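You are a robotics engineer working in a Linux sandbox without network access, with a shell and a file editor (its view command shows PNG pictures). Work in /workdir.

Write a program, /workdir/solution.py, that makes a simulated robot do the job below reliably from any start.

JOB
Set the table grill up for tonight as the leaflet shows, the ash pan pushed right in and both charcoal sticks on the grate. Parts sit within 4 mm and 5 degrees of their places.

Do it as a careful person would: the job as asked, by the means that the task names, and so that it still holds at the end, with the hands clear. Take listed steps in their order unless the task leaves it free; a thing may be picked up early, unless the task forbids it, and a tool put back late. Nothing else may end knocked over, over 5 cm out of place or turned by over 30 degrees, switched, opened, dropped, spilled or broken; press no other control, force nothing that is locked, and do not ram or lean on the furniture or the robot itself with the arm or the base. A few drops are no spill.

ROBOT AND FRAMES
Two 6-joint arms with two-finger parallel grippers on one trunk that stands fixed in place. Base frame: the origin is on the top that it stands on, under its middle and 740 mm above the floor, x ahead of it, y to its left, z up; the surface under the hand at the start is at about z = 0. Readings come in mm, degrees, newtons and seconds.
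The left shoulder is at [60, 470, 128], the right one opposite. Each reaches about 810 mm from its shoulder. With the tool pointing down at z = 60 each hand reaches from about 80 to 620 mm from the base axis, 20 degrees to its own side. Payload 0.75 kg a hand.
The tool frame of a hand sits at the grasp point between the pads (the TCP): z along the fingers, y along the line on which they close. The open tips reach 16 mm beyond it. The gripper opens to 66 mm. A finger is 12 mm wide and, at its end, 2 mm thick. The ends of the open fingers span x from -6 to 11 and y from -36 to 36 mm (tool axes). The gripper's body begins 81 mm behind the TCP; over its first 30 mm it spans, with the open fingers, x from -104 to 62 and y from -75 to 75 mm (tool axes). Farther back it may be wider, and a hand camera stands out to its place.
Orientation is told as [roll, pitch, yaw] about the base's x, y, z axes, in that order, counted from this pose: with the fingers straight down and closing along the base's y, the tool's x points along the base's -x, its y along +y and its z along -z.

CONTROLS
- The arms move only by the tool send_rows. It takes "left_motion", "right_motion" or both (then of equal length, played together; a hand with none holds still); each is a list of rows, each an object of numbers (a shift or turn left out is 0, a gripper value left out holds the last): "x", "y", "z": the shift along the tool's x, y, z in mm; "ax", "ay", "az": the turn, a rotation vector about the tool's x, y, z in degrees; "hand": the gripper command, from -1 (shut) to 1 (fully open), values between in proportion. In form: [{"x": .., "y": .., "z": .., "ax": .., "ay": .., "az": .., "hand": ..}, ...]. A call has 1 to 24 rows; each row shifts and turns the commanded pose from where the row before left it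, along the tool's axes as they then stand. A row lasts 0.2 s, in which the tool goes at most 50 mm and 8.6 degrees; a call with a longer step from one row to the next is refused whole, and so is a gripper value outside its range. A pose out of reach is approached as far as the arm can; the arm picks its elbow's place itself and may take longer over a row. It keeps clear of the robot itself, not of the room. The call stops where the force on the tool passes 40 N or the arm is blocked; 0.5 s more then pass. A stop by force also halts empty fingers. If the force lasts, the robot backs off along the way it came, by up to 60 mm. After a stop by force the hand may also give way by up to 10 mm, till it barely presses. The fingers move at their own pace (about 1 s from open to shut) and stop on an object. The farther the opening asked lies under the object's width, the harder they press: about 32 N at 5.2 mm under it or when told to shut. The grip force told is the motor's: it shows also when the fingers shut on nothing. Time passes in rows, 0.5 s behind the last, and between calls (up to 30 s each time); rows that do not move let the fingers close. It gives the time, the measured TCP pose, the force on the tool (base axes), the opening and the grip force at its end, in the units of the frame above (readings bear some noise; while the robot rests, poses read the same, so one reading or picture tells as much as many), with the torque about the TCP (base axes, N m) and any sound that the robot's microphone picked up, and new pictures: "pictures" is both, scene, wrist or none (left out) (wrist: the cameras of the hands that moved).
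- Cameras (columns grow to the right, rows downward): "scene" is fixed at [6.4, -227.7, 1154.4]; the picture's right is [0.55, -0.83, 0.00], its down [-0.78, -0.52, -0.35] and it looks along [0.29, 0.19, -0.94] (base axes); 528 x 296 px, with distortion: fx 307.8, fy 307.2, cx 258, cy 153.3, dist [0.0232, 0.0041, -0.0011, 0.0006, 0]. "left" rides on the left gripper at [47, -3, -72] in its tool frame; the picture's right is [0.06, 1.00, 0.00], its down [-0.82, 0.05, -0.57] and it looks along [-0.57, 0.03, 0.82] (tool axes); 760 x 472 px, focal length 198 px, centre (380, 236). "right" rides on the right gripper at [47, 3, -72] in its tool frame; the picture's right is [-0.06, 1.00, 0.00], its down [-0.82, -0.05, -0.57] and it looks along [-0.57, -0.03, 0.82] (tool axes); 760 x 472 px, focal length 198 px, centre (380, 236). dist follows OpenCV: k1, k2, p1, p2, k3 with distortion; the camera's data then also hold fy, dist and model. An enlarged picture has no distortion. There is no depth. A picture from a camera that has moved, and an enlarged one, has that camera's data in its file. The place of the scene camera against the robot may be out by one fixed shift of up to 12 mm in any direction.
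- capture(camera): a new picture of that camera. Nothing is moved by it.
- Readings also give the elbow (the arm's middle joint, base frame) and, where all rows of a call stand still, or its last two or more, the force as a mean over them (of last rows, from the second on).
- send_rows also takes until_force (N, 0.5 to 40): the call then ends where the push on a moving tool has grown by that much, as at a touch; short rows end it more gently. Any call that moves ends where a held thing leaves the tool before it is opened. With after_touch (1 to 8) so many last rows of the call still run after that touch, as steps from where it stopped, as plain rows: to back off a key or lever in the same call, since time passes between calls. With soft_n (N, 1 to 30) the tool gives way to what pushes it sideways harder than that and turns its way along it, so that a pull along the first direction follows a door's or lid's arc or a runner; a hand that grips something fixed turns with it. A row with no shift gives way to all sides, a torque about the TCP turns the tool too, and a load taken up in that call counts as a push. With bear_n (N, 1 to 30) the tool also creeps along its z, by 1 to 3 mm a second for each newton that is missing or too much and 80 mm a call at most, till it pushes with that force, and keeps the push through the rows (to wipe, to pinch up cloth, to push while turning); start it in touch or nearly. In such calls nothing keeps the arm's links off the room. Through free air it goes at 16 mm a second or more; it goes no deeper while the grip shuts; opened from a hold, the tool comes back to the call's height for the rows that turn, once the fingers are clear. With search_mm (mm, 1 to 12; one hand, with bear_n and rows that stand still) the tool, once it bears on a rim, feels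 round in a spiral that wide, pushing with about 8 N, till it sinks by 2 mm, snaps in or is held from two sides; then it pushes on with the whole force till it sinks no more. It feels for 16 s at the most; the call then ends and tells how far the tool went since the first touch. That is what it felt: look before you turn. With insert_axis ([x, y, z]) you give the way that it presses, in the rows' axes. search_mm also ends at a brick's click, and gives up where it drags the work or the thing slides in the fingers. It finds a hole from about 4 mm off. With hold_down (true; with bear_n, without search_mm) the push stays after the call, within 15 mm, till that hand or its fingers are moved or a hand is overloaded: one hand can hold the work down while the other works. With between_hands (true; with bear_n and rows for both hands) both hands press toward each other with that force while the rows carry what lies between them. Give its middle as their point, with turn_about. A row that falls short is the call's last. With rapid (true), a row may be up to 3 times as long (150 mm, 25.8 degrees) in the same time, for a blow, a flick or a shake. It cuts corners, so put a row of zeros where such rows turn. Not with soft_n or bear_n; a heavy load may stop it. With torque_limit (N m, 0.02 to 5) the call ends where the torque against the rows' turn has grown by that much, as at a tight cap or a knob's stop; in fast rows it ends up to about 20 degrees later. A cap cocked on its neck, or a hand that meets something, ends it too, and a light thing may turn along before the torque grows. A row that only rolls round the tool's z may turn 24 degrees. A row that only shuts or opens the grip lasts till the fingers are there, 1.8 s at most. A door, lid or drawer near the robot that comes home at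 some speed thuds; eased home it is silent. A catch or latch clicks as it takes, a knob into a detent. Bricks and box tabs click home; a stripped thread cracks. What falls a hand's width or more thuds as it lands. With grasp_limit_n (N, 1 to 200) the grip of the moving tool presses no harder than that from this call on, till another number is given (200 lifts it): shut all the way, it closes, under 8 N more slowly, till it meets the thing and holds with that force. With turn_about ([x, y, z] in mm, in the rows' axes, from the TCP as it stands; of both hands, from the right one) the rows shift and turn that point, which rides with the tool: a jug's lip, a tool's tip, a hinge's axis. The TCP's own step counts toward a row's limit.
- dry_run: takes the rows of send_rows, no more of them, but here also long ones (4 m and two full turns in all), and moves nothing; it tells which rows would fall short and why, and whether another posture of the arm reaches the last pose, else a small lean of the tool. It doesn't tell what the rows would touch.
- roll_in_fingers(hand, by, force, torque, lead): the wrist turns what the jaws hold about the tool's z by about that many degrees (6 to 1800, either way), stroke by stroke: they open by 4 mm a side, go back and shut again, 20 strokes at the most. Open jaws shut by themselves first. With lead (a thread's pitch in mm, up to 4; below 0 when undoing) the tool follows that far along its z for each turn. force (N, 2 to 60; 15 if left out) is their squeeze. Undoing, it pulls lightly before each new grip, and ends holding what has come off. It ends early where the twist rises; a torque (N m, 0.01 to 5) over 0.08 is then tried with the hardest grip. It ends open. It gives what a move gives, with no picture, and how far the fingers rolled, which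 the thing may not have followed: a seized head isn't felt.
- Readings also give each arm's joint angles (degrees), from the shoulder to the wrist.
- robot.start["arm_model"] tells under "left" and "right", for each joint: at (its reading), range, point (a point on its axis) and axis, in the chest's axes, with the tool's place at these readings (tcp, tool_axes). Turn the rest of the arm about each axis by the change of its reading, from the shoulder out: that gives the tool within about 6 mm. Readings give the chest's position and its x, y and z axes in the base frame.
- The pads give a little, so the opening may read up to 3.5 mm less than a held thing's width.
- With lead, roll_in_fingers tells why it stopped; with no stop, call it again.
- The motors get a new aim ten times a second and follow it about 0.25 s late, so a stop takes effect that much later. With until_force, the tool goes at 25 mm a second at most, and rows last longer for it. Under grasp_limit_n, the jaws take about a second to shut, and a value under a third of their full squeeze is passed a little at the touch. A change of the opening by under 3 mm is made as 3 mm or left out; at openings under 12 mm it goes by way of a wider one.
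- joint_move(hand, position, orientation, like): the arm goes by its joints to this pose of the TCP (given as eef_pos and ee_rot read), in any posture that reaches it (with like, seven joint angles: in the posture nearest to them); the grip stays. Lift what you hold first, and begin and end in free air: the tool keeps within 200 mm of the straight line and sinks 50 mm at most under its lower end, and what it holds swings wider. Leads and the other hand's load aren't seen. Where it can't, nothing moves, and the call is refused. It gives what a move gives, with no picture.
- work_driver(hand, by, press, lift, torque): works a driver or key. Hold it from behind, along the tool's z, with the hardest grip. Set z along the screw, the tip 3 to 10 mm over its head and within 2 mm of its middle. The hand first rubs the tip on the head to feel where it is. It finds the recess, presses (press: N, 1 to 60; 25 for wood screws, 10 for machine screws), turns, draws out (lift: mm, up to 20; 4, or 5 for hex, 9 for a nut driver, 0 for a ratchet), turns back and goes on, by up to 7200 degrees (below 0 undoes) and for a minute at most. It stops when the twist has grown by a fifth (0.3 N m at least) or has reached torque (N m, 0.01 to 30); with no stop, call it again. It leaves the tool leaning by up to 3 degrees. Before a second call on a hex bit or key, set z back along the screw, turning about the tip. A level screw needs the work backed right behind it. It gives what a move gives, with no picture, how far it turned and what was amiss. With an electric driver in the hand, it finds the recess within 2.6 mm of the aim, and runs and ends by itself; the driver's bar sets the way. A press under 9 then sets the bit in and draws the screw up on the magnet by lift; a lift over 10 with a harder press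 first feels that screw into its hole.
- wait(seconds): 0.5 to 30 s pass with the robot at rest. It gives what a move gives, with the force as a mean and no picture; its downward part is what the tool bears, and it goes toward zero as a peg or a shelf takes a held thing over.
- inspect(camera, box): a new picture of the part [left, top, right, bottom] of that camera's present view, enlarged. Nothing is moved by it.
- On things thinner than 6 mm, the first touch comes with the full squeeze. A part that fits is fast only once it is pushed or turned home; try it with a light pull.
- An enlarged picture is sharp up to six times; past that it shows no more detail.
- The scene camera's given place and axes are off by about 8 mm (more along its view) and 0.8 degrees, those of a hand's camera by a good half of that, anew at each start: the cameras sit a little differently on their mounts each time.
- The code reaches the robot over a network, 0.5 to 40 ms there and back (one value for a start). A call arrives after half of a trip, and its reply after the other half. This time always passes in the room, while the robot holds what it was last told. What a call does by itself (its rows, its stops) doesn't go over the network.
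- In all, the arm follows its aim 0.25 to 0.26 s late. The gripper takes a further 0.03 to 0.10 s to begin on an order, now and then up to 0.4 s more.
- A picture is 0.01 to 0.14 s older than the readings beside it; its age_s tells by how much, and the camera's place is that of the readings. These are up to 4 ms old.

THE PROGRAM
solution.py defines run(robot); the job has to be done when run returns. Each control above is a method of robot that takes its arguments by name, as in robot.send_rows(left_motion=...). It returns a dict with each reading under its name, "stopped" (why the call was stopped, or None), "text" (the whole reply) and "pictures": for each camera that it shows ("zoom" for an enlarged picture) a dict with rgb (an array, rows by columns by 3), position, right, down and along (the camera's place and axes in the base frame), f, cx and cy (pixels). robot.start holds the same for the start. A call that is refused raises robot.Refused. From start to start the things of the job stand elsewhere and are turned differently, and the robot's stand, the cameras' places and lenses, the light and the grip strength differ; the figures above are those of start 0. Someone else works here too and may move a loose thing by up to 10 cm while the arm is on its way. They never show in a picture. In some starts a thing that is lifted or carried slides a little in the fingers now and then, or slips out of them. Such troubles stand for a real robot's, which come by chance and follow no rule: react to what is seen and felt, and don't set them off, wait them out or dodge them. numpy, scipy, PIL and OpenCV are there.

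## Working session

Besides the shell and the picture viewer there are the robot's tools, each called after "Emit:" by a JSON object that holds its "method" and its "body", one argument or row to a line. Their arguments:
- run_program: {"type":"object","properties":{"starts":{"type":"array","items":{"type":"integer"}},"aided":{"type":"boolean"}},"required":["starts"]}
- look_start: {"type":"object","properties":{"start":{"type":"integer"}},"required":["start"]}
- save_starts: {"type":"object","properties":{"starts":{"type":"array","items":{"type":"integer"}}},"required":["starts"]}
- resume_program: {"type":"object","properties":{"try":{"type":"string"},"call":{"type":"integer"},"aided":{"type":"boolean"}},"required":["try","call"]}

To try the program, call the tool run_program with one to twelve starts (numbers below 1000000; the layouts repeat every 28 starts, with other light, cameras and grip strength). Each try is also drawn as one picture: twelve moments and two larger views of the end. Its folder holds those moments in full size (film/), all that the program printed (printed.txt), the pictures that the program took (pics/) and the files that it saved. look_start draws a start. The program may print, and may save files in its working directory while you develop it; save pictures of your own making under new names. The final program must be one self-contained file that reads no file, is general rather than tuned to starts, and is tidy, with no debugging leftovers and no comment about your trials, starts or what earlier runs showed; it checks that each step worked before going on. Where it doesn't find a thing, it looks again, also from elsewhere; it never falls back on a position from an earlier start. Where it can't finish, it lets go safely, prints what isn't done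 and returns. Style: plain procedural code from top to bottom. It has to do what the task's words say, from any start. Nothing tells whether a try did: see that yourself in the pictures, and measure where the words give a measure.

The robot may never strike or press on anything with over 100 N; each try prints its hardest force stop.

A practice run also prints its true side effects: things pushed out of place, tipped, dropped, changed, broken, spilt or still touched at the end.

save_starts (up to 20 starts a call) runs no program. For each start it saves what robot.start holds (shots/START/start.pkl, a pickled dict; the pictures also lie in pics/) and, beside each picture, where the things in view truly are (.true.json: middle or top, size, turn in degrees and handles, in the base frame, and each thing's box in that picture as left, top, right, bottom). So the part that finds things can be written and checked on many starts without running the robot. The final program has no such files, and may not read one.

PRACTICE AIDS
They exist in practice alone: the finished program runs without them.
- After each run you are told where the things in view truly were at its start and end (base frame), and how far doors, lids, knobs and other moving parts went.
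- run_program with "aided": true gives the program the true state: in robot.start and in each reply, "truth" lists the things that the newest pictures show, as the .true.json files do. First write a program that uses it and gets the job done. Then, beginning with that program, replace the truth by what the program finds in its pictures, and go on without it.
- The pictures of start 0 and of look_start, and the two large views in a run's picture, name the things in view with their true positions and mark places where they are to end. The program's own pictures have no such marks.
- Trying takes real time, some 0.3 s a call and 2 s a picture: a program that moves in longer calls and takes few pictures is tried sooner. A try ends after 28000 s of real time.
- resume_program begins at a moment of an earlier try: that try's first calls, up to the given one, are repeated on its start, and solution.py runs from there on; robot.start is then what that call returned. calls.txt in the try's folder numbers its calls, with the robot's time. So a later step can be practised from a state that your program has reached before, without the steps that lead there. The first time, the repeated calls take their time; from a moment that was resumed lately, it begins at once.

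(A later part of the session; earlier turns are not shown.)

```bash
cd /workdir; cat src/00_head* src/10_models* src/20_arm*
```

```text
"""Sets the table grill up: ash pan, fire grate, charcoal, rails, wind guard, rack.

All lengths are in mm and all angles in degrees. A pose is a 4 x 4 matrix in the base frame.
Every part has a model whose edges are fitted to the hand cameras' pictures; the hands are
guided by those fits, since the motors' readings alone are too coarse for the parts' clearances.
"""
import contextlib
import functools
import itertools

import cv2
import numpy as np
from scipy.optimize import least_squares
from scipy.spatial import ConvexHull
from scipy.spatial.transform import Rotation

RNG = np.random.default_rng(0)


class Trouble(Exception):
    """A step did not work; the caller looks again and tries anew."""


# ---------------------------------------------------------------- poses

def pose(position=(0, 0, 0), rotation=None):
    T = np.eye(4)
    T[:3, 3] = position
    if rotation is not None:
        T[:3, :3] = rotation
    return T


def shift(x=0.0, y=0.0, z=0.0):
    return pose((x, y, z))


def turn(axis, angle):
    """A turn about the x (0), y (1) or z (2) axis."""
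    c, s = np.cos(np.radians(angle)), np.sin(np.radians(angle))
    i, j = (axis + 1) % 3, (axis + 2) % 3
    T = np.eye(4)
    T[i, i], T[i, j], T[j, i], T[j, j] = c, -s, s, c
    return T


def on_table(x, y, yaw):
    return shift(x, y) @ turn(2, yaw)


def inv(T):
    return pose(-T[:3, :3].T @ T[:3, 3], T[:3, :3].T)


def apply(T, points):
    return np.asarray(points, float) @ T[:3, :3].T + T[:3, 3]


def yaw_of(T):
    return np.degrees(np.arctan2(T[1, 0], T[0, 0]))


def tilt_of(T):
    return np.degrees(np.arccos(np.clip(T[2, 2], -1, 1)))


def flat(T):
    return on_table(T[0, 3], T[1, 3], yaw_of(T))


def wrap(angle):
    return (angle + 180) % 360 - 180


def unit(v):
    return v / np.maximum(np.linalg.norm(v, axis=-1, keepdims=True), 1e-9)


def nudge(T, step):
    """T shifted by step[:3] and turned about its own origin by step[3:] (base axes)."""
    return pose(T[:3, 3] + step[:3], Rotation.from_rotvec(step[3:], degrees=True).as_matrix() @ T[:3, :3])


def step_between(A, B):
    """The step that nudges A to B."""
    return np.r_[B[:3, 3] - A[:3, 3], Rotation.from_matrix(B[:3, :3] @ A[:3, :3].T).as_rotvec(degrees=True)]


def apart(A, B):
    """Distance and angle between two poses."""
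    step = step_between(A, B)
    return np.linalg.norm(step[:3]), np.linalg.norm(step[3:])


def spread(T, shifts, turns, about=None):
    """Covariance of a step of T, for given deviations along and about the axes of the pose `about`."""
    about = pose(T[:3, 3]) if about is None else about
    J = np.zeros((6, 6))
    J[:3, :3] = J[3:, 3:] = about[:3, :3]
    J[:3, 3:] = np.radians(np.cross(about[:3, :3].T, T[:3, 3] - about[:3, 3]).T)
    return J @ np.diag(np.r_[np.ones(3) * shifts, np.ones(3) * turns] ** 2) @ J.T


# ---------------------------------------------------------------- models of the things

CLAY, DARK, RED, STEEL, WOOD, PAPER = range(6)
TINTS = np.array([(0.3, 0.37, 0.47), (-1.1, -0.95, -0.6), (-0.45, -1.05, -1.0), (-0.05, 0.12, 0.47),
                  (0.05, 0.05, 0.05), (-0.05, 0.2, 0.65)], np.float32)   # log of each stuff's colour over the table's


def solid(corners, stuff=DARK, rounded=False):
    """A convex solid. Of a rounded one, the edges between its facets show only as its outline."""
    corners = np.array(corners, float)
    planes = []
    for plane in ConvexHull(corners).equations:
        if all(np.abs(plane - other).max() > 1e-4 for other in planes):
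            planes.append(plane)
    planes = np.array(planes)
    touching = np.abs(corners @ planes[:, :3].T + planes[:, 3]) < 1e-3
    edges = []
    for a, b in itertools.combinations(range(len(planes)), 2):
        ends = corners[touching[:, a] & touching[:, b]]
        if len(ends) == 2:
            edges.append((ends[0], ends[1], planes[a, :3], planes[b, :3], rounded and planes[a, :3] @ planes[b, :3] > 0.6))
    return {"corners": corners, "planes": planes, "edges": edges, "stuff": stuff}


def corners_of(xs, ys, zs):
    return list(itertools.product(xs, ys, zs))


def box(xs, ys, zs, stuff=DARK):
    return solid(corners_of(xs, ys, zs), stuff)


def prism(outline, axis, ends, stuff=DARK, rounded=False):
    return solid([np.insert(np.array(p, float), axis, e) for p in outline for e in ends], stuff, rounded)


def rod(middle, radius, axis, ends, stuff=STEEL, facets=12):
    a = (np.arange(facets) + 0.5) * 2 * np.pi / facets
    return prism(np.c_[np.cos(a), np.sin(a)] * radius + middle, axis, ends, stuff, True)


def stack(solids):
    """The planes of several solids as one array: solid, face, equation."""
    planes = np.zeros((len(solids), max(len(s["planes"]) for s in solids), 4), np.float32)
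    planes[:, :, 3] = -1e4
    for i, s in enumerate(solids):
        planes[i, :len(s["planes"])] = s["planes"]
    return planes


def heights(planes, points):
    """How far each point lies outside each face: face, solid, point."""
    faces = planes.transpose(1, 0, 2)
    return faces[..., :3] @ points.T.astype(np.float32) + faces[..., 3:]


def hidden(planes, points, eye):
    """Which points have one of the solids between them and the eye."""
    near = heights(planes, points) + 0.05
    rate = heights(planes, eye[None]) + 0.05 - near
    with np.errstate(divide="ignore", invalid="ignore"):
        cut = -near / np.where(np.abs(rate) < 1e-6, 1e-6, rate)
    enter = np.where(rate <= -1e-6, cut, 0.002).max(0)
    leave = np.where(rate > -1e-6, cut, 1).min(0)
    return (np.minimum(leave, 1) > np.maximum(enter, 0.002)).any(0)


def edge_samples(solids, spacing):
    """Points on those edges of a union of solids that show as a line."""
    rows = []
    for s in solids:
        for a, b, n1, n2, soft in s["edges"]:
            length = np.linalg.norm(b - a)
            count = max(round(length / spacing), int(length > 1.5))
            rows += [np.r_[a + (b - a) * (k + 0.5) / count, (b - a) / length, n1, n2, soft, s["stuff"]] for k in range(count)]
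    rows = np.array(rows)
    planes, stuff = stack(solids), np.array([s["stuff"] for s in solids])
    u, v = rows[:, 6:9], np.cross(rows[:, 3:6], rows[:, 6:9])
    around = []
    for a in np.radians(np.arange(8) * 45 + 22.5):
        within = heights(planes, rows[:, :3] + 0.15 * (np.cos(a) * u + np.sin(a) * v)).max(0) < 0
        around.append(np.where(within, stuff[:, None], -1).max(0))
    around = np.array(around)
    filled = (around >= 0).sum(0)
    square = np.abs((rows[:, 6:9] * rows[:, 9:12]).sum(1)) < 0.1
    seam = (filled == 4) & square & (np.where(around < 0, 99, around).min(0) == around.max(0))
    rows = rows[(filled < 8) & ~seam]
    return rows[np.sort(np.unique(np.round(np.c_[rows[:, :3], np.abs(rows[:, 3:6])]), axis=0, return_index=True)[1])]


def shell(solids, spacing=14):
    """Solids with points along their edges, for telling how far two things are apart."""
    points = np.vstack([np.linspace(a, b, 2 + int(np.linalg.norm(b - a) / spacing)) for s in solids for a, b, *_ in s["edges"]])
    points = points[np.unique(np.round(points / 3), axis=0, return_index=True)[1]]
    middle = (points.min(0) + points.max(0)) / 2
    return {"planes": stack(solids), "points": points, "middle": middle, "radius": np.linalg.norm(points - middle, axis=1).max()}


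def model(solids, rough, spacing):
    """A thing as the cameras see it (solids) and as it is in the way (rough)."""
    return dict(shell(rough), sight=stack(solids), stuffs=np.array([s["stuff"] for s in solids]), edges=edge_samples(solids, spacing))


RIM, LEDGE, SLOT_FLOOR, NOTCH_FLOOR = 126, 59, 29, 117.3


def body_model():
    """The slot is in the -y wall, the pins stand on the +y wall."""
    rough = [box((-125, 125), (53, 75), (8, RIM), CLAY), box((-125, 125), (-75, -53), (LEDGE, RIM), CLAY),
             box((-125, 125), (-75, 53), (8, SLOT_FLOOR), CLAY)]
    fine = [box((-45, 45), (-75.3, -75), (71.5, 106), PAPER)]
    for s in (-1, 1):
        rough += [box((53 * s, 125 * s), (-75, 53), (SLOT_FLOOR, LEDGE), CLAY),
                  box((103 * s, 125 * s), (-53, 53), (LEDGE, NOTCH_FLOOR), CLAY),
                  box((117.3 * s, 125 * s), (-53, 53), (NOTCH_FLOOR, RIM), CLAY),
                  rod((108 * s, 64), 3, 2, (RIM, RIM + 22), facets=8)]
        rough += [box((103 * s, 117.3 * s), ys, (NOTCH_FLOOR, RIM), CLAY) for ys in ((-53, -45), (-29, 29), (45, 53))]
        fine += [box((110.9 * s, 125 * s), ys, (23, 109)) for ys in ((-75.5, -75), (75, 75.5))]
        for zs in ((8, 23), (109, RIM - 0.3)):
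            fine += [box((-125.5, 125.5), (75 * s, 75.5 * s), zs), box((125 * s, 125.5 * s), (-75, 75), zs)]
    return model(rough + fine, rough, 7)


def pan_model():
    """The knob is at -y; the front plate's back is at y = -45.5."""
    front = [box((-60, 60), (-48.5, -45.5), (0, 33.6), RED), box((-6.9, 6.9), (-75.5, -48.5), (5.3, 28.4))]

    def wall(low, high):
        return solid(corners_of(*low, [0]) + corners_of(*high, [22.3]), STEEL)
    tray = [box((-47, 47), (-42.6, 71.1), (0, 1), STEEL), wall(((-47.8, 47.8), (71.1, 71.9)), ((-50.3, 50.3), (73, 73.8))),
            wall(((-47.8, 47.8), (-43.4, -42.6)), ((-50.3, 50.3), (-45.5, -44.7)))]
    tray += [wall(((47 * s, 47.8 * s), (-42.6, 71.1)), ((49.5 * s, 50.3 * s), (-44.7, 73))) for s in (-1, 1)]
    return model(front + tray, front + [box((-50, 50), (-45.5, 74), (0, 22.3))], 4)


def grate_model():
    """Bars along y, a tab in the middle, and ribs that make a bed for a stick at x = -56 and x = 56."""
    raised = [box((-3.9, 3.9), (-19.8, 19.8), (7.4, 39))] + [box((x - 3.9, x + 3.9), (-42, 42), (7.4, 15.6)) for x in (-80, -32, 32, 80)]
    bars = [box((x - 3.9, x + 3.9), (-42.4, 42.4), (0, 7.4)) for x in range(-96, 97, 16)]
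    frame = [box((-99.9, 99.9), (42.4 * s, 50 * s), (0, 7.4)) for s in (-1, 1)]
    return model(raised + bars + frame, raised + [box((-100, 100), (-50, 50), (0, 8))], 7)


def stick_model():
    """A hexagonal stick along y."""
    a = np.radians(np.arange(6) * 60)
    stick = [prism(np.c_[18 * np.cos(a), 15.6 + 18 * np.sin(a)], 1, (-40, 40))]
    return model(stick, stick, 2.5)


def rail_model():
    rail = [box((-116, 116), (-7, 7), (0, 14), STEEL)]
    made = model(rail, rail, 4)
    ends = edge_samples(rail, 1.5)
    made["edges"] = np.vstack([made["edges"][np.abs(made["edges"][:, 3]) > 0.5], ends[np.abs(ends[:, 3]) < 0.5]])
    return made


def guard_model():
    """The long wall is at +y, the sleeves stand at y = 20.5."""
    walls = [box((-123.4, 123.4), (27.2, 30), (0, 60), RED)]
    for s in (-1, 1):
        walls += [prism([(27.2, 0), (27.2, 60), (1.5, 60), (-29.3, 30.5), (-29.3, 0)], 0, (120.6 * s, 123.4 * s), RED),
                  rod((108 * s, 20.6), 6.6, 2, (0, 30))]
    return model(walls, walls, 4)


def rack_model():
    """The origin is under the middle of the grid; the handle is at -y."""
    handle = [box((-8, 8), (-125.3, -77), (8.5, 24.3), WOOD), box((-5, 5), (-77, -57.5), (14.3, 17.2), STEEL)]
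    grid = [rod((x, 17), 1.5, 1, (-57, 57), facets=8) for x in range(-96, 97, 12)]
    feet = []
    for s in (-1, 1):
        grid += [box((-97.5, 97.5), (53.7 * s, 57.5 * s), (13, 16.2), STEEL), box((-97, 97), (23.5 * s, 28.6 * s), (13, 16.2), STEEL)]
        feet += [box((90 * s, 98 * s), (20 * t, 28 * t), (0, 13)) for t in (-1, 1)]
    return model(handle + grid, handle + feet + [box((-97.5, 97.5), (-57.5, 57.5), (15.5, 18.5))], 7)


def leaflet_model():
    """The sheet leans back on its stand and faces -y."""
    sheet = [prism([(-96.5, 0), (52, 265), (53, 264.5), (-95.5, 0)], 0, (-210, 210), PAPER)]
    return model(sheet, [prism([(-96.5, 0), (52, 265), (96.5, 0)], 0, (-210, 210))], 12)


def finger_solids(side, grown=0.0):
    """One finger in the tool frame, as it stands with the jaws shut."""
    def section(xs, ys, z):
        return corners_of((xs[0] - grown, xs[1] + grown), (side * (ys[0] - 0.3 * grown), side * (ys[1] + grown)), [z])
    return [solid(section((-3, 7), (0, 2.2), 16 + grown) + section((-25, 20), (6, 23), -46)),
            solid(section((-22, 19), (6, 21), -37) + section((-25, 28), (6.5, 23), -44)
                  + section((-25, 28), (6.5, 23), -54) + section((-19, 21), (6.5, 23), -62)),
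            solid(section((-19, 21), (6.5, 23), -62) + section((-19, 21), (6.5, 23), -81))]


MODELS = {"body": body_model(), "pan": pan_model(), "grate": grate_model(), "stick": stick_model(),
          "rail": rail_model(), "guard": guard_model(), "rack": rack_model(), "leaflet": leaflet_model()}
FINGERS = {side: dict(shell(finger_solids(side), 10), sight=stack(finger_solids(side, 1.2))) for side in (-1, 1)}
PALM = shell([box((-30, 26), (-75, 75), (-104, -81)), box((26, 62), (-12, 12), (-90, -68)),
              box((-32, 28), (-28, 28), (-225, -104)), box((-108, -32), (-23, 23), (-135, -94))], 22)
UPPER_LINK = shell([box((-25, 25), (-35, 35), (90, 270)), box((-25, 85), (-38, 38), (270, 335))], 45)
FORE_LINK = shell([box((-28, 28), (-35, 35), (0, 300))], 35)
ARM_BASE = shell([rod((0, 0), 128, 2, (0, 70)), rod((0, 0), 105, 2, (70, 120)), rod((0, 0), 70, 2, (120, 170)),
                  box((-210, 0), (-45, 45), (0, 70))], 40)
STAND = shell([rod((0, 0), 50, 2, (0, 110), facets=8), solid(corners_of((-28, 28), (-28, 28), [100]) + corners_of((-250, 10), (-45, 45), [900]))], 45)


# ---------------------------------------------------------------- the arms' geometry

HANDS = ("left", "right")
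SIDE = {"left": 1, "right": -1}
OTHER = {"left": "right", "right": "left"}
DOWN = pose(rotation=np.diag([-1.0, 1.0, -1.0]))
LOWEST = np.array([-110, -85, 19, -130, 12, -170])
HIGHEST = np.array([140, 67, 168, 130, 123, 170])
UPPER_ARM, ELBOW_OFFSET, FOREARM, HAND_LENGTH = 300.0, 59.55, 300.0, 199.8
HEAVINESS = {"pan": 0.05, "grate": 0.45, "stick": 0.08, "rail": 0.12, "guard": 0.15, "rack": 0.12}   # what a load adds to the arm's sag


def kind_of(name):
    return name.split()[0]


def heaviness(name):
    return HEAVINESS[kind_of(name)] if name else 0.0


def lowest_with(load):
    """The joints' lower limits under a load: on a nearly straight arm, its friction would read as a force that stops it."""
    return LOWEST + (0, 0, 30 * heaviness(load), 0, 0, 0)


def shoulder(hand):
    return np.array([60.0, 470.0 * SIDE[hand], 128.0])


def joint_frames(hand, q):
    """The frames behind the six joints, and the tool's."""
    s = -SIDE[hand]
    links = [pose(shoulder(hand)) @ turn(2, s * q[0]), turn(1, q[1]), shift(ELBOW_OFFSET, 0, UPPER_ARM) @ turn(1, q[2]),
             shift(z=FOREARM) @ turn(2, s * q[3]), turn(1, q[4]), turn(2, s * q[5]), shift(z=HAND_LENGTH)]
    return list(itertools.accumulate(links, np.matmul))


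def tool_at(hand, q):
    return joint_frames(hand, q)[-1]


def jacobian(hand, q):
    """The step of the tool for one degree of each joint."""
    frames, s = joint_frames(hand, q), -SIDE[hand]
    axes = np.array([F[:3, 1] if k in (1, 2, 4) else s * F[:3, 2] for k, F in enumerate(frames[:6])])
    return np.c_[np.radians(np.cross(axes, [frames[6][:3, 3] - F[:3, 3] for F in frames[:6]])), axes].T


def postures(hand, T):
    """The joint angles for an array of tool poses, and which of them are within reach."""
    s = -SIDE[hand]
    x, y, z = np.moveaxis(T[..., :3, 3] - HAND_LENGTH * T[..., :3, 2] - shoulder(hand), -1, 0)
    upper, offset = np.hypot(UPPER_ARM, ELBOW_OFFSET), np.arctan2(ELBOW_OFFSET, UPPER_ARM)
    bend = np.arccos(np.clip((x * x + y * y + z * z - upper ** 2 - FOREARM ** 2) / (2 * upper * FOREARM), -1, 1))
    waist, elbow = np.arctan2(y, x), bend + offset
    lift = np.arctan2(np.hypot(x, y), z) - offset - np.arctan2(FOREARM * np.sin(bend), upper + FOREARM * np.cos(bend))
    cw, sw, cp, sp = (f(a)[..., None] for a in (waist, lift + elbow) for f in (np.cos, np.sin))
    outward, across = cw * T[..., 0, :3] + sw * T[..., 1, :3], cw * T[..., 1, :3] - sw * T[..., 0, :3]
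    under, along = cp * outward - sp * T[..., 2, :3], sp * outward + cp * T[..., 2, :3]
    q = np.degrees(np.stack([s * waist, lift, elbow, s * np.arctan2(across[..., 2], under[..., 2]),
                             np.arccos(np.clip(along[..., 2], -1, 1)), s * np.arctan2(along[..., 1], -along[..., 0])], -1))
    return q, ((q >= LOWEST) & (q <= HIGHEST)).all(-1)


def posture(hand, T):
    """The joint angles that put the tool at T, or None if it is out of reach."""
    q, reached = postures(hand, T)
    return q if reached else None


def strain(hand, ways, load=None):
    """How near the joints come to their limits along each way of tool poses; infinite if too near."""
    q = postures(hand, ways)[0]
    slack = (np.minimum(q - lowest_with(load), HIGHEST - q) / (10, 8, 6, 10, 3, 10)).min((-1, -2))
    smooth = np.abs(q - q[..., :1, :]).max((-1, -2)) < 120
    return np.where((slack > 1) & smooth, 3 / np.maximum(slack, 1) ** 2, np.inf)


def camera_mount(hand):
    """The nominal pose of a hand's camera in its tool frame."""
    s = SIDE[hand]
    right, down = unit(np.array([0.0597 * s, 0.9982, 0])), np.array([-0.817, 0.0487 * s, -0.5745])
    along = unit(np.cross(right, down))
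    return pose((47.5, -2.85 * s, -71.6), np.c_[right, np.cross(along, right), along])
```

```bash
cd /workdir; cat src/30_vision* src/35_search* src/40_room*
```

```text
# ---------------------------------------------------------------- fitting models to pictures

def new_view(picture, camera, screens=()):
    """A picture with its camera's pose and the (planes, pose) pairs that hide things from it."""
    return {"image": cv2.GaussianBlur(picture["rgb"].astype(np.float32), (0, 0), 0.8), "f": picture["f"],
            "centre": np.array([picture["cx"], picture["cy"]]) - 0.5, "camera": camera, "screens": list(screens), "kept": {}}


def project(view, points):
    """Pixels of points that are given in the camera's frame."""
    return points[..., :2] / np.maximum(points[..., 2:], 1.0) * view["f"] + view["centre"]


def sample(image, pixels):
    pixels = pixels.astype(np.float32)
    return cv2.remap(image, pixels[..., 0], pixels[..., 1], cv2.INTER_LINEAR, borderMode=cv2.BORDER_REPLICATE)


def in_frame(view, points, border=3):
    size = np.array(view["image"].shape[1::-1])
    pixels = project(view, points)
    return (points[..., 2] > 10) & (pixels > border).all(-1) & (pixels < size - 1 - border).all(-1)


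def in_sight(view, thing, T, points, candidates):
    """Which of the candidate points of a thing at T are in the picture, with nothing before them."""
    seen = candidates & in_frame(view, apply(inv(view["camera"]) @ T, points))
    for planes, place in [(thing["sight"], T)] + view["screens"]:
        if seen.any():
            seen[seen] = ~hidden(planes, apply(inv(place) @ T, points[seen]), apply(inv(place), view["camera"][:3, 3]))
    return seen


def facing_edges(view, thing, T):
    edges = thing["edges"]
    to_eye = apply(inv(T), view["camera"][:3, 3]) - edges[:, :3]
    first, second = (to_eye * edges[:, 6:9]).sum(1) > 0, (to_eye * edges[:, 9:12]).sum(1) > 0
    return np.where(edges[:, 12] > 0, first != second, first | second)


def visible_edges(view, thing, T):
    return thing["edges"][in_sight(view, thing, T, thing["edges"][:, :3], facing_edges(view, thing, T))]


def edge_lines(view, T, edges):
    """Pixel and normal of each edge sample, and how a step of T moves it along that normal."""
    camera = view["camera"]
    points = apply(inv(camera) @ T, edges[:, :3])
    pixels = project(view, points)
    tangent = unit(project(view, apply(inv(camera) @ T, edges[:, :3] + 0.1 * edges[:, 3:6])) - pixels)
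    normal = np.c_[-tangent[:, 1], tangent[:, 0]]
    slope = np.c_[normal, -(normal * points[:, :2]).sum(1) / points[:, 2]] * view["f"] / points[:, 2:] @ camera[:3, :3].T
    return pixels, normal, np.c_[slope, np.radians(np.cross(edges[:, :3] @ T[:3, :3].T, slope))]


def nearest_edges(view, pixels, normal, reach):
    """Offset along each normal to the likeliest line in the picture, and that line's weight."""
    steps = np.arange(-np.ceil(reach) - 1, np.ceil(reach) + 1.1, 0.5)
    across = pixels[:, None] + steps[:, None] * normal[:, None]
    along = np.c_[-normal[:, 1], normal[:, 0]][:, None]
    profile = sum(sample(view["image"], across + k * along) for k in (-1.5, 0, 1.5)) / 3
    change = np.linalg.norm(profile[:, 2:] - profile[:, :-2], axis=2)
    before, here, after, steps = change[:, :-2], change[:, 1:-1], change[:, 2:], steps[2:-2]
    merit = ((here >= before) & (here > after) & (here > 3.5)) * np.sqrt(np.minimum(here, 40)) * np.exp(-0.5 * (steps / (0.6 * reach)) ** 2)
    best = np.arange(len(pixels)), merit.argmax(1)
    a, b, c = before[best], here[best], after[best]
    offset = steps[best[1]] + 0.5 * np.clip(0.5 * (a - c) / np.minimum(a - 2 * b + c, -1e-6), -0.5, 0.5)
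    return offset, np.where(merit[best] > 0, np.minimum(b / 14, 1), 0)


def refine(thing, views, T, prior, covariance, reaches=(5, 4, 3, 2, 2)):
    """Pulls the model's edges onto the pictures' lines. Gives the pose, its covariance, the number of visible
    edge samples, the share of them that found a line ("match"), and that share at the thing's worst end."""
    stiffness = np.linalg.inv(covariance)
    for n, reach in enumerate(reaches):
        if n % 2 == 0:
            shown = [(view, edges) for view in views for edges in [visible_edges(view, thing, T)] if len(edges)]
        if not shown:
            return {"pose": T, "covariance": covariance, "match": 0.0, "worst": 0.0, "count": 0}
        found = []
        for view, edges in shown:
            pixels, normal, slope = edge_lines(view, T, edges)
            found.append(np.c_[slope, np.transpose(nearest_edges(view, pixels, normal, reach))])
        found = np.vstack(found)
        slope, offset, weight = found[:, :6], found[:, 6], found[:, 7]
        step = np.zeros(6)
        for k in range(6):
            robust = 0.5 * weight / (1 + ((offset - slope @ step) / max(0.7, 0.6 * reach * 0.7 ** k)) ** 2) ** 2
            information = slope.T @ (slope * robust[:, None]) + stiffness
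            step = np.linalg.solve(information, slope.T @ (robust * offset) + stiffness @ step_between(T, prior))
        T = nudge(T, step)
    hits = np.minimum(2 * weight, 1) * np.exp(-0.5 * (offset - slope @ step) ** 2)
    low, high = thing["edges"][:, :2].min(0), thing["edges"][:, :2].max(0)
    where = (np.vstack([edges[:, :2] for _, edges in shown]) - low) / (high - low)
    worst = min([hits[end].mean() for end in np.hstack([where < 0.15, where > 0.85]).T if end.sum() >= 12], default=hits.mean())
    return {"pose": T, "covariance": np.linalg.inv(information), "match": hits.mean(), "worst": worst, "count": len(hits)}


def line_distances(view):
    """For eight directions, each pixel's distance from the nearest line that runs that way, in sixths of a pixel."""
    if "distances" not in view["kept"]:
        dx, dy = cv2.Sobel(view["image"], -1, 1, 0) / 8, cv2.Sobel(view["image"], -1, 0, 1) / 8
        xx, xy, yy = (cv2.GaussianBlur((a * b).sum(2), (0, 0), 0.7) for a, b in ((dx, dx), (dx, dy), (dy, dy)))
        angle, strength = 0.5 * np.arctan2(2 * xy, xx - yy), np.sqrt(np.hypot(2 * xy, xx - yy))
        lines = cv2.Canny((40 * strength * np.cos(angle)).astype(np.int16), (40 * strength * np.sin(angle)).astype(np.int16),
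                          40 * 4, 40 * 7, L2gradient=True) > 0
        view["kept"]["distances"] = np.array([cv2.convertScaleAbs(cv2.distanceTransform(
            (~(lines & (np.cos(2 * angle - k * np.pi / 4) > 0.75))).astype(np.uint8), cv2.DIST_L2, 3).clip(0, 40), alpha=6) for k in range(8)])
    return view["kept"]["distances"]


def overlap(view, rotations, positions, edges, blur):
    """For many poses at once, how well each edge sample lies on a line of its own direction."""
    to_camera = inv(view["camera"])
    rotations = (to_camera[:3, :3] @ rotations).transpose(0, 2, 1).astype(np.float32)
    points = edges[:, :3].astype(np.float32) @ rotations + apply(to_camera, positions)[:, None].astype(np.float32)
    ways = edges[:, 3:6].astype(np.float32) @ rotations
    tangent = ways[..., :2] * points[..., 2:] - points[..., :2] * ways[..., 2:]
    way = np.round(np.arctan2(tangent[..., 0], -tangent[..., 1]) * 8 / np.pi).astype(int) % 8
    inside = in_frame(view, points)
    pixels = np.round(project(view, points) * inside[..., None]).astype(int)
    return np.where(inside, np.exp(-0.5 * (line_distances(view)[way, pixels[..., 1], pixels[..., 0]] / (6 * blur)) ** 2), 0.3)


def locate(thing, views, prior, covariance):
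    """Finds a thing whose pose is only roughly known: tries many poses, then refines the best ones."""
    fits = [refine(thing, views, prior, prior, covariance)]
    shown = [(view, edges[RNG.permutation(len(edges))[:160 // len(views)]])
             for view in views for edges in [visible_edges(view, thing, prior)] if len(edges) > 5]
    if not shown:
        return fits[0]
    root = np.linalg.cholesky(covariance)
    draws, scatter = RNG.normal(size=(1500, 6)) * 1.3, 0.4
    for blur in (7, 5, 3.5, 2.5):
        steps = draws @ root.T
        rotations = Rotation.from_rotvec(steps[:, 3:], degrees=True).as_matrix() @ prior[:3, :3]
        merit = np.hstack([overlap(view, rotations, prior[:3, 3] + steps[:, :3], edges, blur) for view, edges in shown]).mean(1)
        best = draws[np.argsort(0.002 * (draws ** 2).sum(1) - merit)[:50]]
        draws = np.vstack([best, np.repeat(best, 16, 0) + scatter * RNG.normal(size=(800, 6))])
        scatter *= 0.6
    tried = []
    for draw in best:
        if len(tried) < 3 and all(np.linalg.norm(draw - other) > 0.8 for other in tried):
            tried.append(draw)
            fits.append(refine(thing, views, nudge(prior, root @ draw), prior, covariance))
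    return max(fits, key=lambda fit: fit["match"] * min(1, fit["count"] / 30)
               - 0.002 * np.sum(np.linalg.solve(root, step_between(prior, fit["pose"])) ** 2))


def fingertip_model(width):
    """The outlines of the open fingers' ends, as their own camera sees them."""
    lines = (((8.13, 2.41, 15.43), (17.43, 22.89, -31.23), 0.04, 0.7, 24), ((6.76, -0.13, 16.08), (-2.95, -0.24, 15.64), 0.2, 0.8, 10),
             ((-1.93, -0.1, 14.93), (-25.69, 6.58, -49.48), 0.04, 0.9, 28))
    rows = []
    for side in (-1, 1):
        for a, b, first, last, count in lines:
            a, b = ((np.array(p) + (0, width / 2, 0)) * (1, side, 1) for p in (a, b))
            rows += [np.r_[a + t * (b - a), unit(b - a), 0, 0, -1, 0, 0, -1, 0, DARK] for t in np.linspace(first, last, count)]
    return {"edges": np.array(rows), "sight": stack([box((0, 1), (0, 1), (900, 901))])}


def fit_mount(hand, views):
    """Where a hand's camera truly sits in the tool frame, from where its pictures show the open fingers' tips."""
    nominal = camera_mount(hand)
    fit = locate(fingertip_model(views[0]["widths"][hand]), [dict(view, camera=nominal, screens=[]) for view in views],
                 np.eye(4), spread(np.eye(4), 4.5, 0.3, nominal))
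    return inv(fit["pose"]) @ nominal


def vagueness(view, thing, T):
    """How far a fit from this view would leave a thing's ends in doubt; their height counts less."""
    slope = edge_lines(view, T, visible_edges(view, thing, T))[2]
    variances = np.diag(np.linalg.inv(slope.T @ slope + 0.01 * np.eye(6)))
    return np.sqrt(variances @ np.array([1, 1, 0.2, 0.5, 0.5, 4]))


def finger_screens(tool, width):
    return [(FINGERS[side]["sight"], tool @ shift(y=side * width / 2)) for side in (-1, 1)]


# ---------------------------------------------------------------- searching the table for a thing

CELL = 2.0
LEVELS = {"body": RIM, "pan": 18, "grate": 10, "stick": 18, "rail": 10, "guard": 30, "rack": 16}
ON_ITS_BACK = shift(z=30) @ turn(0, -90)   # how the guard lies when it has tipped over
TURNS = {"body": 180, "grate": 180, "stick": 180, "rail": 180}


def grid_over(area, level, cell):
    xs, ys = np.arange(area[0], area[1], cell) + cell / 2, np.arange(area[2], area[3], cell) + cell / 2
    return np.stack(np.broadcast_arrays(xs[None], ys[:, None], level), -1).astype(np.float32)


def unscreened(view, points):
    seen = in_frame(view, apply(inv(view["camera"]), points))
    for planes, place in view["screens"]:
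        if seen.any():
            seen[seen] = ~hidden(planes, apply(inv(place), points[seen]), apply(inv(place), view["camera"][:3, 3]))
    return seen


def tints(view, points):
    """The picture's colours at a grid of points, as logs over the colour of the table's wood."""
    def logs(places):
        return np.log(sample(view["image"], project(view, apply(inv(view["camera"]), places))) + 4)

    if "wood" not in view["kept"]:
        table = grid_over((0, 650, -650, 550), 0, 12)
        shown = logs(table).reshape(-1, 3)[unscreened(view, table.reshape(-1, 3))]
        shown = shown[(shown[:, 0] - shown[:, 1] < 0.45) & (shown[:, 0] - shown[:, 2] > 0.3)]
        view["kept"]["wood"] = (np.median(shown, 0) if len(shown) > 20 else np.log([168, 139, 94])).astype(np.float32)
    return logs(points) - view["kept"]["wood"]


def traits(plan):
    """Of tints seen from above: how dark, pale grey and red each place is, and which way a line runs there."""
    def above(value, limit, width):
        return np.clip(0.5 + (value - limit) / width, 0, 1)
    red, green, blue = cv2.split(plan)
    grey, bright = above(blue - red, 0.27, 0.25), above((red + green + blue) / 3, -0.42, 0.35)
    dx, dy = cv2.Sobel(plan, -1, 1, 0) / 8, cv2.Sobel(plan, -1, 0, 1) / 8
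    xx, xy, yy = (cv2.transform(a * b, np.ones((1, 3))) for a, b in ((dx, dx), (dx, dy), (dy, dy)))
    found = [grey * (1 - bright), grey * bright, above(red - green, 0.22, 0.25), (xx - yy) / (xx + yy + 0.01), 2 * xy / (xx + yy + 0.01)]
    return np.dstack([cv2.GaussianBlur(cv2.resize(trait, None, fx=0.5, fy=0.5, interpolation=cv2.INTER_AREA), (0, 0), 1.0) for trait in found])


def table_map(views, area, level):
    """The traits of the table at a level, merged over the views, and how well each place is seen."""
    points, coarse = grid_over(area, level, CELL), grid_over(area, level, 6 * CELL)
    total, weights = 0, 0
    for view in views:
        merged = traits(tints(view, points))
        ray = view["camera"][:3, 3] - coarse
        weight = ray[..., 2] ** 2 / (ray ** 2).sum(-1) ** 2 * 4e5 * unscreened(view, coarse.reshape(-1, 3)).reshape(coarse.shape[:2])
        weight = cv2.resize(cv2.erode(weight, np.ones((3, 3))), merged.shape[1::-1]).astype(np.float32)
        total, weights = total + merged * weight[..., None], weights + weight
    return total / (weights[..., None] + 0.03), weights


def top_view(thing, rest, level):
    """The tints of a resting thing as seen from above, and its outline."""
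    reach = 4 * CELL * np.ceil((np.linalg.norm(apply(rest, thing["points"])[:, :2], axis=1).max() + 20) / (4 * CELL)) + CELL
    ground = grid_over((-reach, reach, -reach, reach), 0, CELL / 2)
    points = apply(inv(rest), ground.reshape(-1, 3))
    tops = np.zeros((len(thing["sight"]), len(points)), np.float32)
    for top, planes in zip(tops, thing["sight"]):
        rate = (planes[:, :3] @ rest[2, :3])[:, None]
        cut = -heights(planes[None], points)[:, 0] / np.where(np.abs(rate) < 1e-6, 1e-6, rate)
        upper, lower = np.where(rate > -1e-6, cut, 1e3).min(0), np.where(rate <= -1e-6, cut, -1e3).max(0)
        top[:] = upper * (upper > lower) * (upper < level + 45)
    covered = tops.max(0) > 0
    shade = 0.006 * np.clip(level - tops.max(0), 0, 60)
    plan = ((TINTS[thing["stuffs"][tops.argmax(0)]] - shade[:, None]) * covered[:, None]).reshape(ground.shape)
    outline = cv2.dilate(covered.reshape(ground.shape[:2]).astype(np.float32), cv2.getStructuringElement(cv2.MORPH_ELLIPSE, (25, 25)))
    return cv2.resize(np.dstack([plan, outline]).astype(np.float32), None, fx=0.5, fy=0.5, interpolation=cv2.INTER_AREA)


def proposals(kind, table, area, rest, level, count):
    """The poses at which a thing's top view agrees best with a table map, with their agreement."""
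    plan = top_view(MODELS[kind], rest, level)
    worth = np.array([1, 1, 1.5, 1, 1] if kind != "body" else [0.3, 0.3, 0.3, 1, 1], np.float32)
    table = table * worth
    yaws = np.arange(0, TURNS.get(kind, 360), 10 if kind == "stick" else 4)
    layers, energy, scores = cv2.split(table), (table ** 2).sum(2), np.zeros((len(yaws), *table.shape[:2]), np.float32)
    for yaw, score in zip(yaws, scores):
        turned = cv2.warpAffine(plan, cv2.getRotationMatrix2D(((len(plan) - 1) / 2,) * 2, -float(yaw), 1), plan.shape[:2])
        wanted = traits(np.ascontiguousarray(turned[..., :3])) * worth
        window = cv2.resize(turned[..., 3], wanted.shape[:2], interpolation=cv2.INTER_AREA)
        agreement = sum(cv2.filter2D(layer, -1, wish, borderType=cv2.BORDER_CONSTANT)
                        for layer, wish in zip(layers, cv2.split(wanted)) if np.abs(wish).max() > 0.05)
        own = (wanted ** 2).sum()
        score[:] = agreement / np.sqrt(own * (cv2.filter2D(energy, -1, window, borderType=cv2.BORDER_CONSTANT) + 0.15 * own))
    places, found = grid_over(area, 0, 2 * CELL), []
    for _ in range(count):
        k, row, column = np.unravel_index(scores.argmax(), scores.shape)
        found.append((scores[k, row, column], on_table(*places[row, column, :2], yaws[k]) @ rest))
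        alike = np.abs(wrap((yaws - yaws[k]) * 360 / TURNS.get(kind, 360))) < 60
        near = np.linalg.norm(places - places[row, column], axis=2) < 22
        scores[alike[:, None, None] & near] = -1
    return found


# ---------------------------------------------------------------- what is where, and what is in the way

ROBOT = {}   # "link": the robot's controls
ARMS = {}    # hand -> its posture, calibration, last command and load
WHERE = {}   # name of a thing -> its pose
MOUNTED = []   # the parts that sit in or on the body
FAILED = []   # (hand, tool pose) of the grasps that did not work


def model_of(name):
    return MODELS[kind_of(name)]


def tool_of(hand):
    return tool_at(hand, ARMS[hand]["q"])


def camera_of(hand):
    return tool_of(hand) @ ARMS[hand]["mount"]


def gap(first, A, second, B, enough=60):
    """How far two shells at A and B are apart at least; beyond `enough` it is only estimated."""
    relative = inv(A) @ B
    rough = np.linalg.norm(apply(relative, second["middle"]) - first["middle"]) - first["radius"] - second["radius"]
    if rough > enough:
        return rough
    return min(heights(first["planes"], apply(relative, second["points"])).max(0).min(),
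               heights(second["planes"], apply(inv(relative), first["points"])).max(0).min())


def hand_shells(T, width):
    return [(PALM, T)] + [(FINGERS[side], T @ shift(y=side * width / 2)) for side in (-1, 1)]


def link_shells(hand, q):
    frames = joint_frames(hand, q)
    return [(UPPER_LINK, frames[1]), (FORE_LINK, frames[2])]


def arm_shells(hand):
    arm = ARMS[hand]
    return link_shells(hand, arm["q"]) + hand_shells(tool_of(hand), arm["width"])


def fixtures():
    return [(STAND, np.eye(4))] + [(ARM_BASE, pose(shoulder(hand) * (1, 1, 0))) for hand in HANDS]


def obstacles(layout, without=()):
    return fixtures() + [(model_of(name), T) for name, T in layout.items() if name not in without]


def load_of(hand):
    arm = ARMS[hand]
    return (model_of(arm["holds"]), arm["grasp"]) if arm["holds"] else None


def around(hand):
    """Everything that an arm must keep clear of."""
    return obstacles(WHERE, [ARMS[hand]["holds"]]) + arm_shells(OTHER[hand])


def clearance(shells, others, enough=60):
    return min([enough] + [gap(first, A, second, B, enough) for first, A in shells for second, B in others])


def wall_gap(shells):
    """How far shells keep from where walls may stand: behind the leaflet, and at the table's right end."""
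    points = np.vstack([apply(T, first["points"]) for first, T in shells])
    x, y = WHERE["leaflet"][:2, 3] if "leaflet" in WHERE else (565, 600)
    return min(x + 95 - points[:, 0].max(), points[:, 1].min() - min(y - 1180, -610), 790 - points[:, 1].max())


def height_of(shells):
    return min(apply(T, first["points"])[:, 2].min() for first, T in shells)


def room_for(hand, q, width, others, load=None, enough=60):
    """The least gap between the arm in posture q, with its load (model, grasp), and everything else.
    The lowest 50 mm over the table count as taken, since a thing may have been moved there."""
    T, links = tool_at(hand, q), link_shells(hand, q)
    moving = hand_shells(T, width) + ([(load[0], T @ inv(load[1]))] if load else [])
    return min(clearance(moving, others + links[:1], enough), clearance(links[1:], others, enough),
               wall_gap(moving + links) + 10, max(height_of(moving) - 50, 0.3 * height_of(moving)))


def joint_path(start, end, pace=1.0):
    """Postures from start to end, one for each row, easing in and out."""
    count = int(np.ceil(np.abs((end - start) / (3.2, 3.2, 4.5, 6, 6, 7)).max() / pace)) + 1
    times = np.cumsum([0.4] + [1] * (count - 1) + [0.6, 0.25])
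    return list(start + np.outer(times / times[-1], end - start))


def line_path(hand, start, end, step=12.0):
    """Postures along the straight line between two tool poses, or None if it leaves the reach."""
    whole = step_between(start, end)
    count = int(np.ceil(max(np.linalg.norm(whole[:3]) / step, np.linalg.norm(whole[3:]) / 4, 1)))
    path = [posture(hand, nudge(start, whole * (k + 1) / count)) for k in range(count)]
    return None if any(q is None for q in path) or np.abs(np.diff(path + path[-1:], axis=0)).max() > 40 else path


def route(hand, start, goal, width, others, load=None, margin=22):
    """Corner postures of a free way between two postures."""
    ends = [(tool_at(hand, q), room_for(hand, q, width, others, load, margin)) for q in (start, goal)]
    lowest = lowest_with(ARMS[hand]["holds"]) + (0, 0, 6, 0, 0, 0)

    def free(a, b):
        path = joint_path(a, b, 0.7)
        for k in RNG.permutation(len(path)):
            T = tool_at(hand, path[k])
            needed = min([margin] + [room - 2.5 + 0.2 * np.linalg.norm((T - end)[:2, 3]) for end, room in ends])
            if room_for(hand, path[k], width, others, load, margin) < needed:
                return False
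        return True

    def raised(q, by, inward):
        T = tool_at(hand, q)
        q = posture(hand, shift(*(unit(shoulder(hand) - T[:3, 3])[:2] * inward), by) @ T)
        return q if q is not None and q[2] > lowest[2] else None

    if free(start, goal):
        return [goal]
    lifts = [(by, inward) for by in (30, 70, 110, 150, 200, 250) for inward in (0, 40, 90, 150)]
    sides = [[q] + [up for lift in lifts for up in [raised(q, *lift)] if up is not None and free(q, up)] for q in (start, goal)]
    pairs = sorted(itertools.product(*sides), key=lambda pair: tool_at(hand, pair[0])[2, 3] + tool_at(hand, pair[1])[2, 3])
    for a, b in pairs[1:]:
        if free(a, b):
            return [q for q in (a, b) if q is not start and q is not goal] + [goal]
    for _ in range(60):
        a, b = (side[RNG.integers(len(side))] for side in sides)
        between = np.clip((a + b) / 2 + RNG.normal(size=6) * (15, 12, 12, 10, 15, 40) - (0, 20, 0, 0, 0, 0), lowest, HIGHEST)
        if free(a, between) and free(between, b):
            return [a, between, b, goal]
    if margin > 12:
        return route(hand, start, goal, width, others, load, 12)
    raise Trouble(f"no free way for the {hand} arm")
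```

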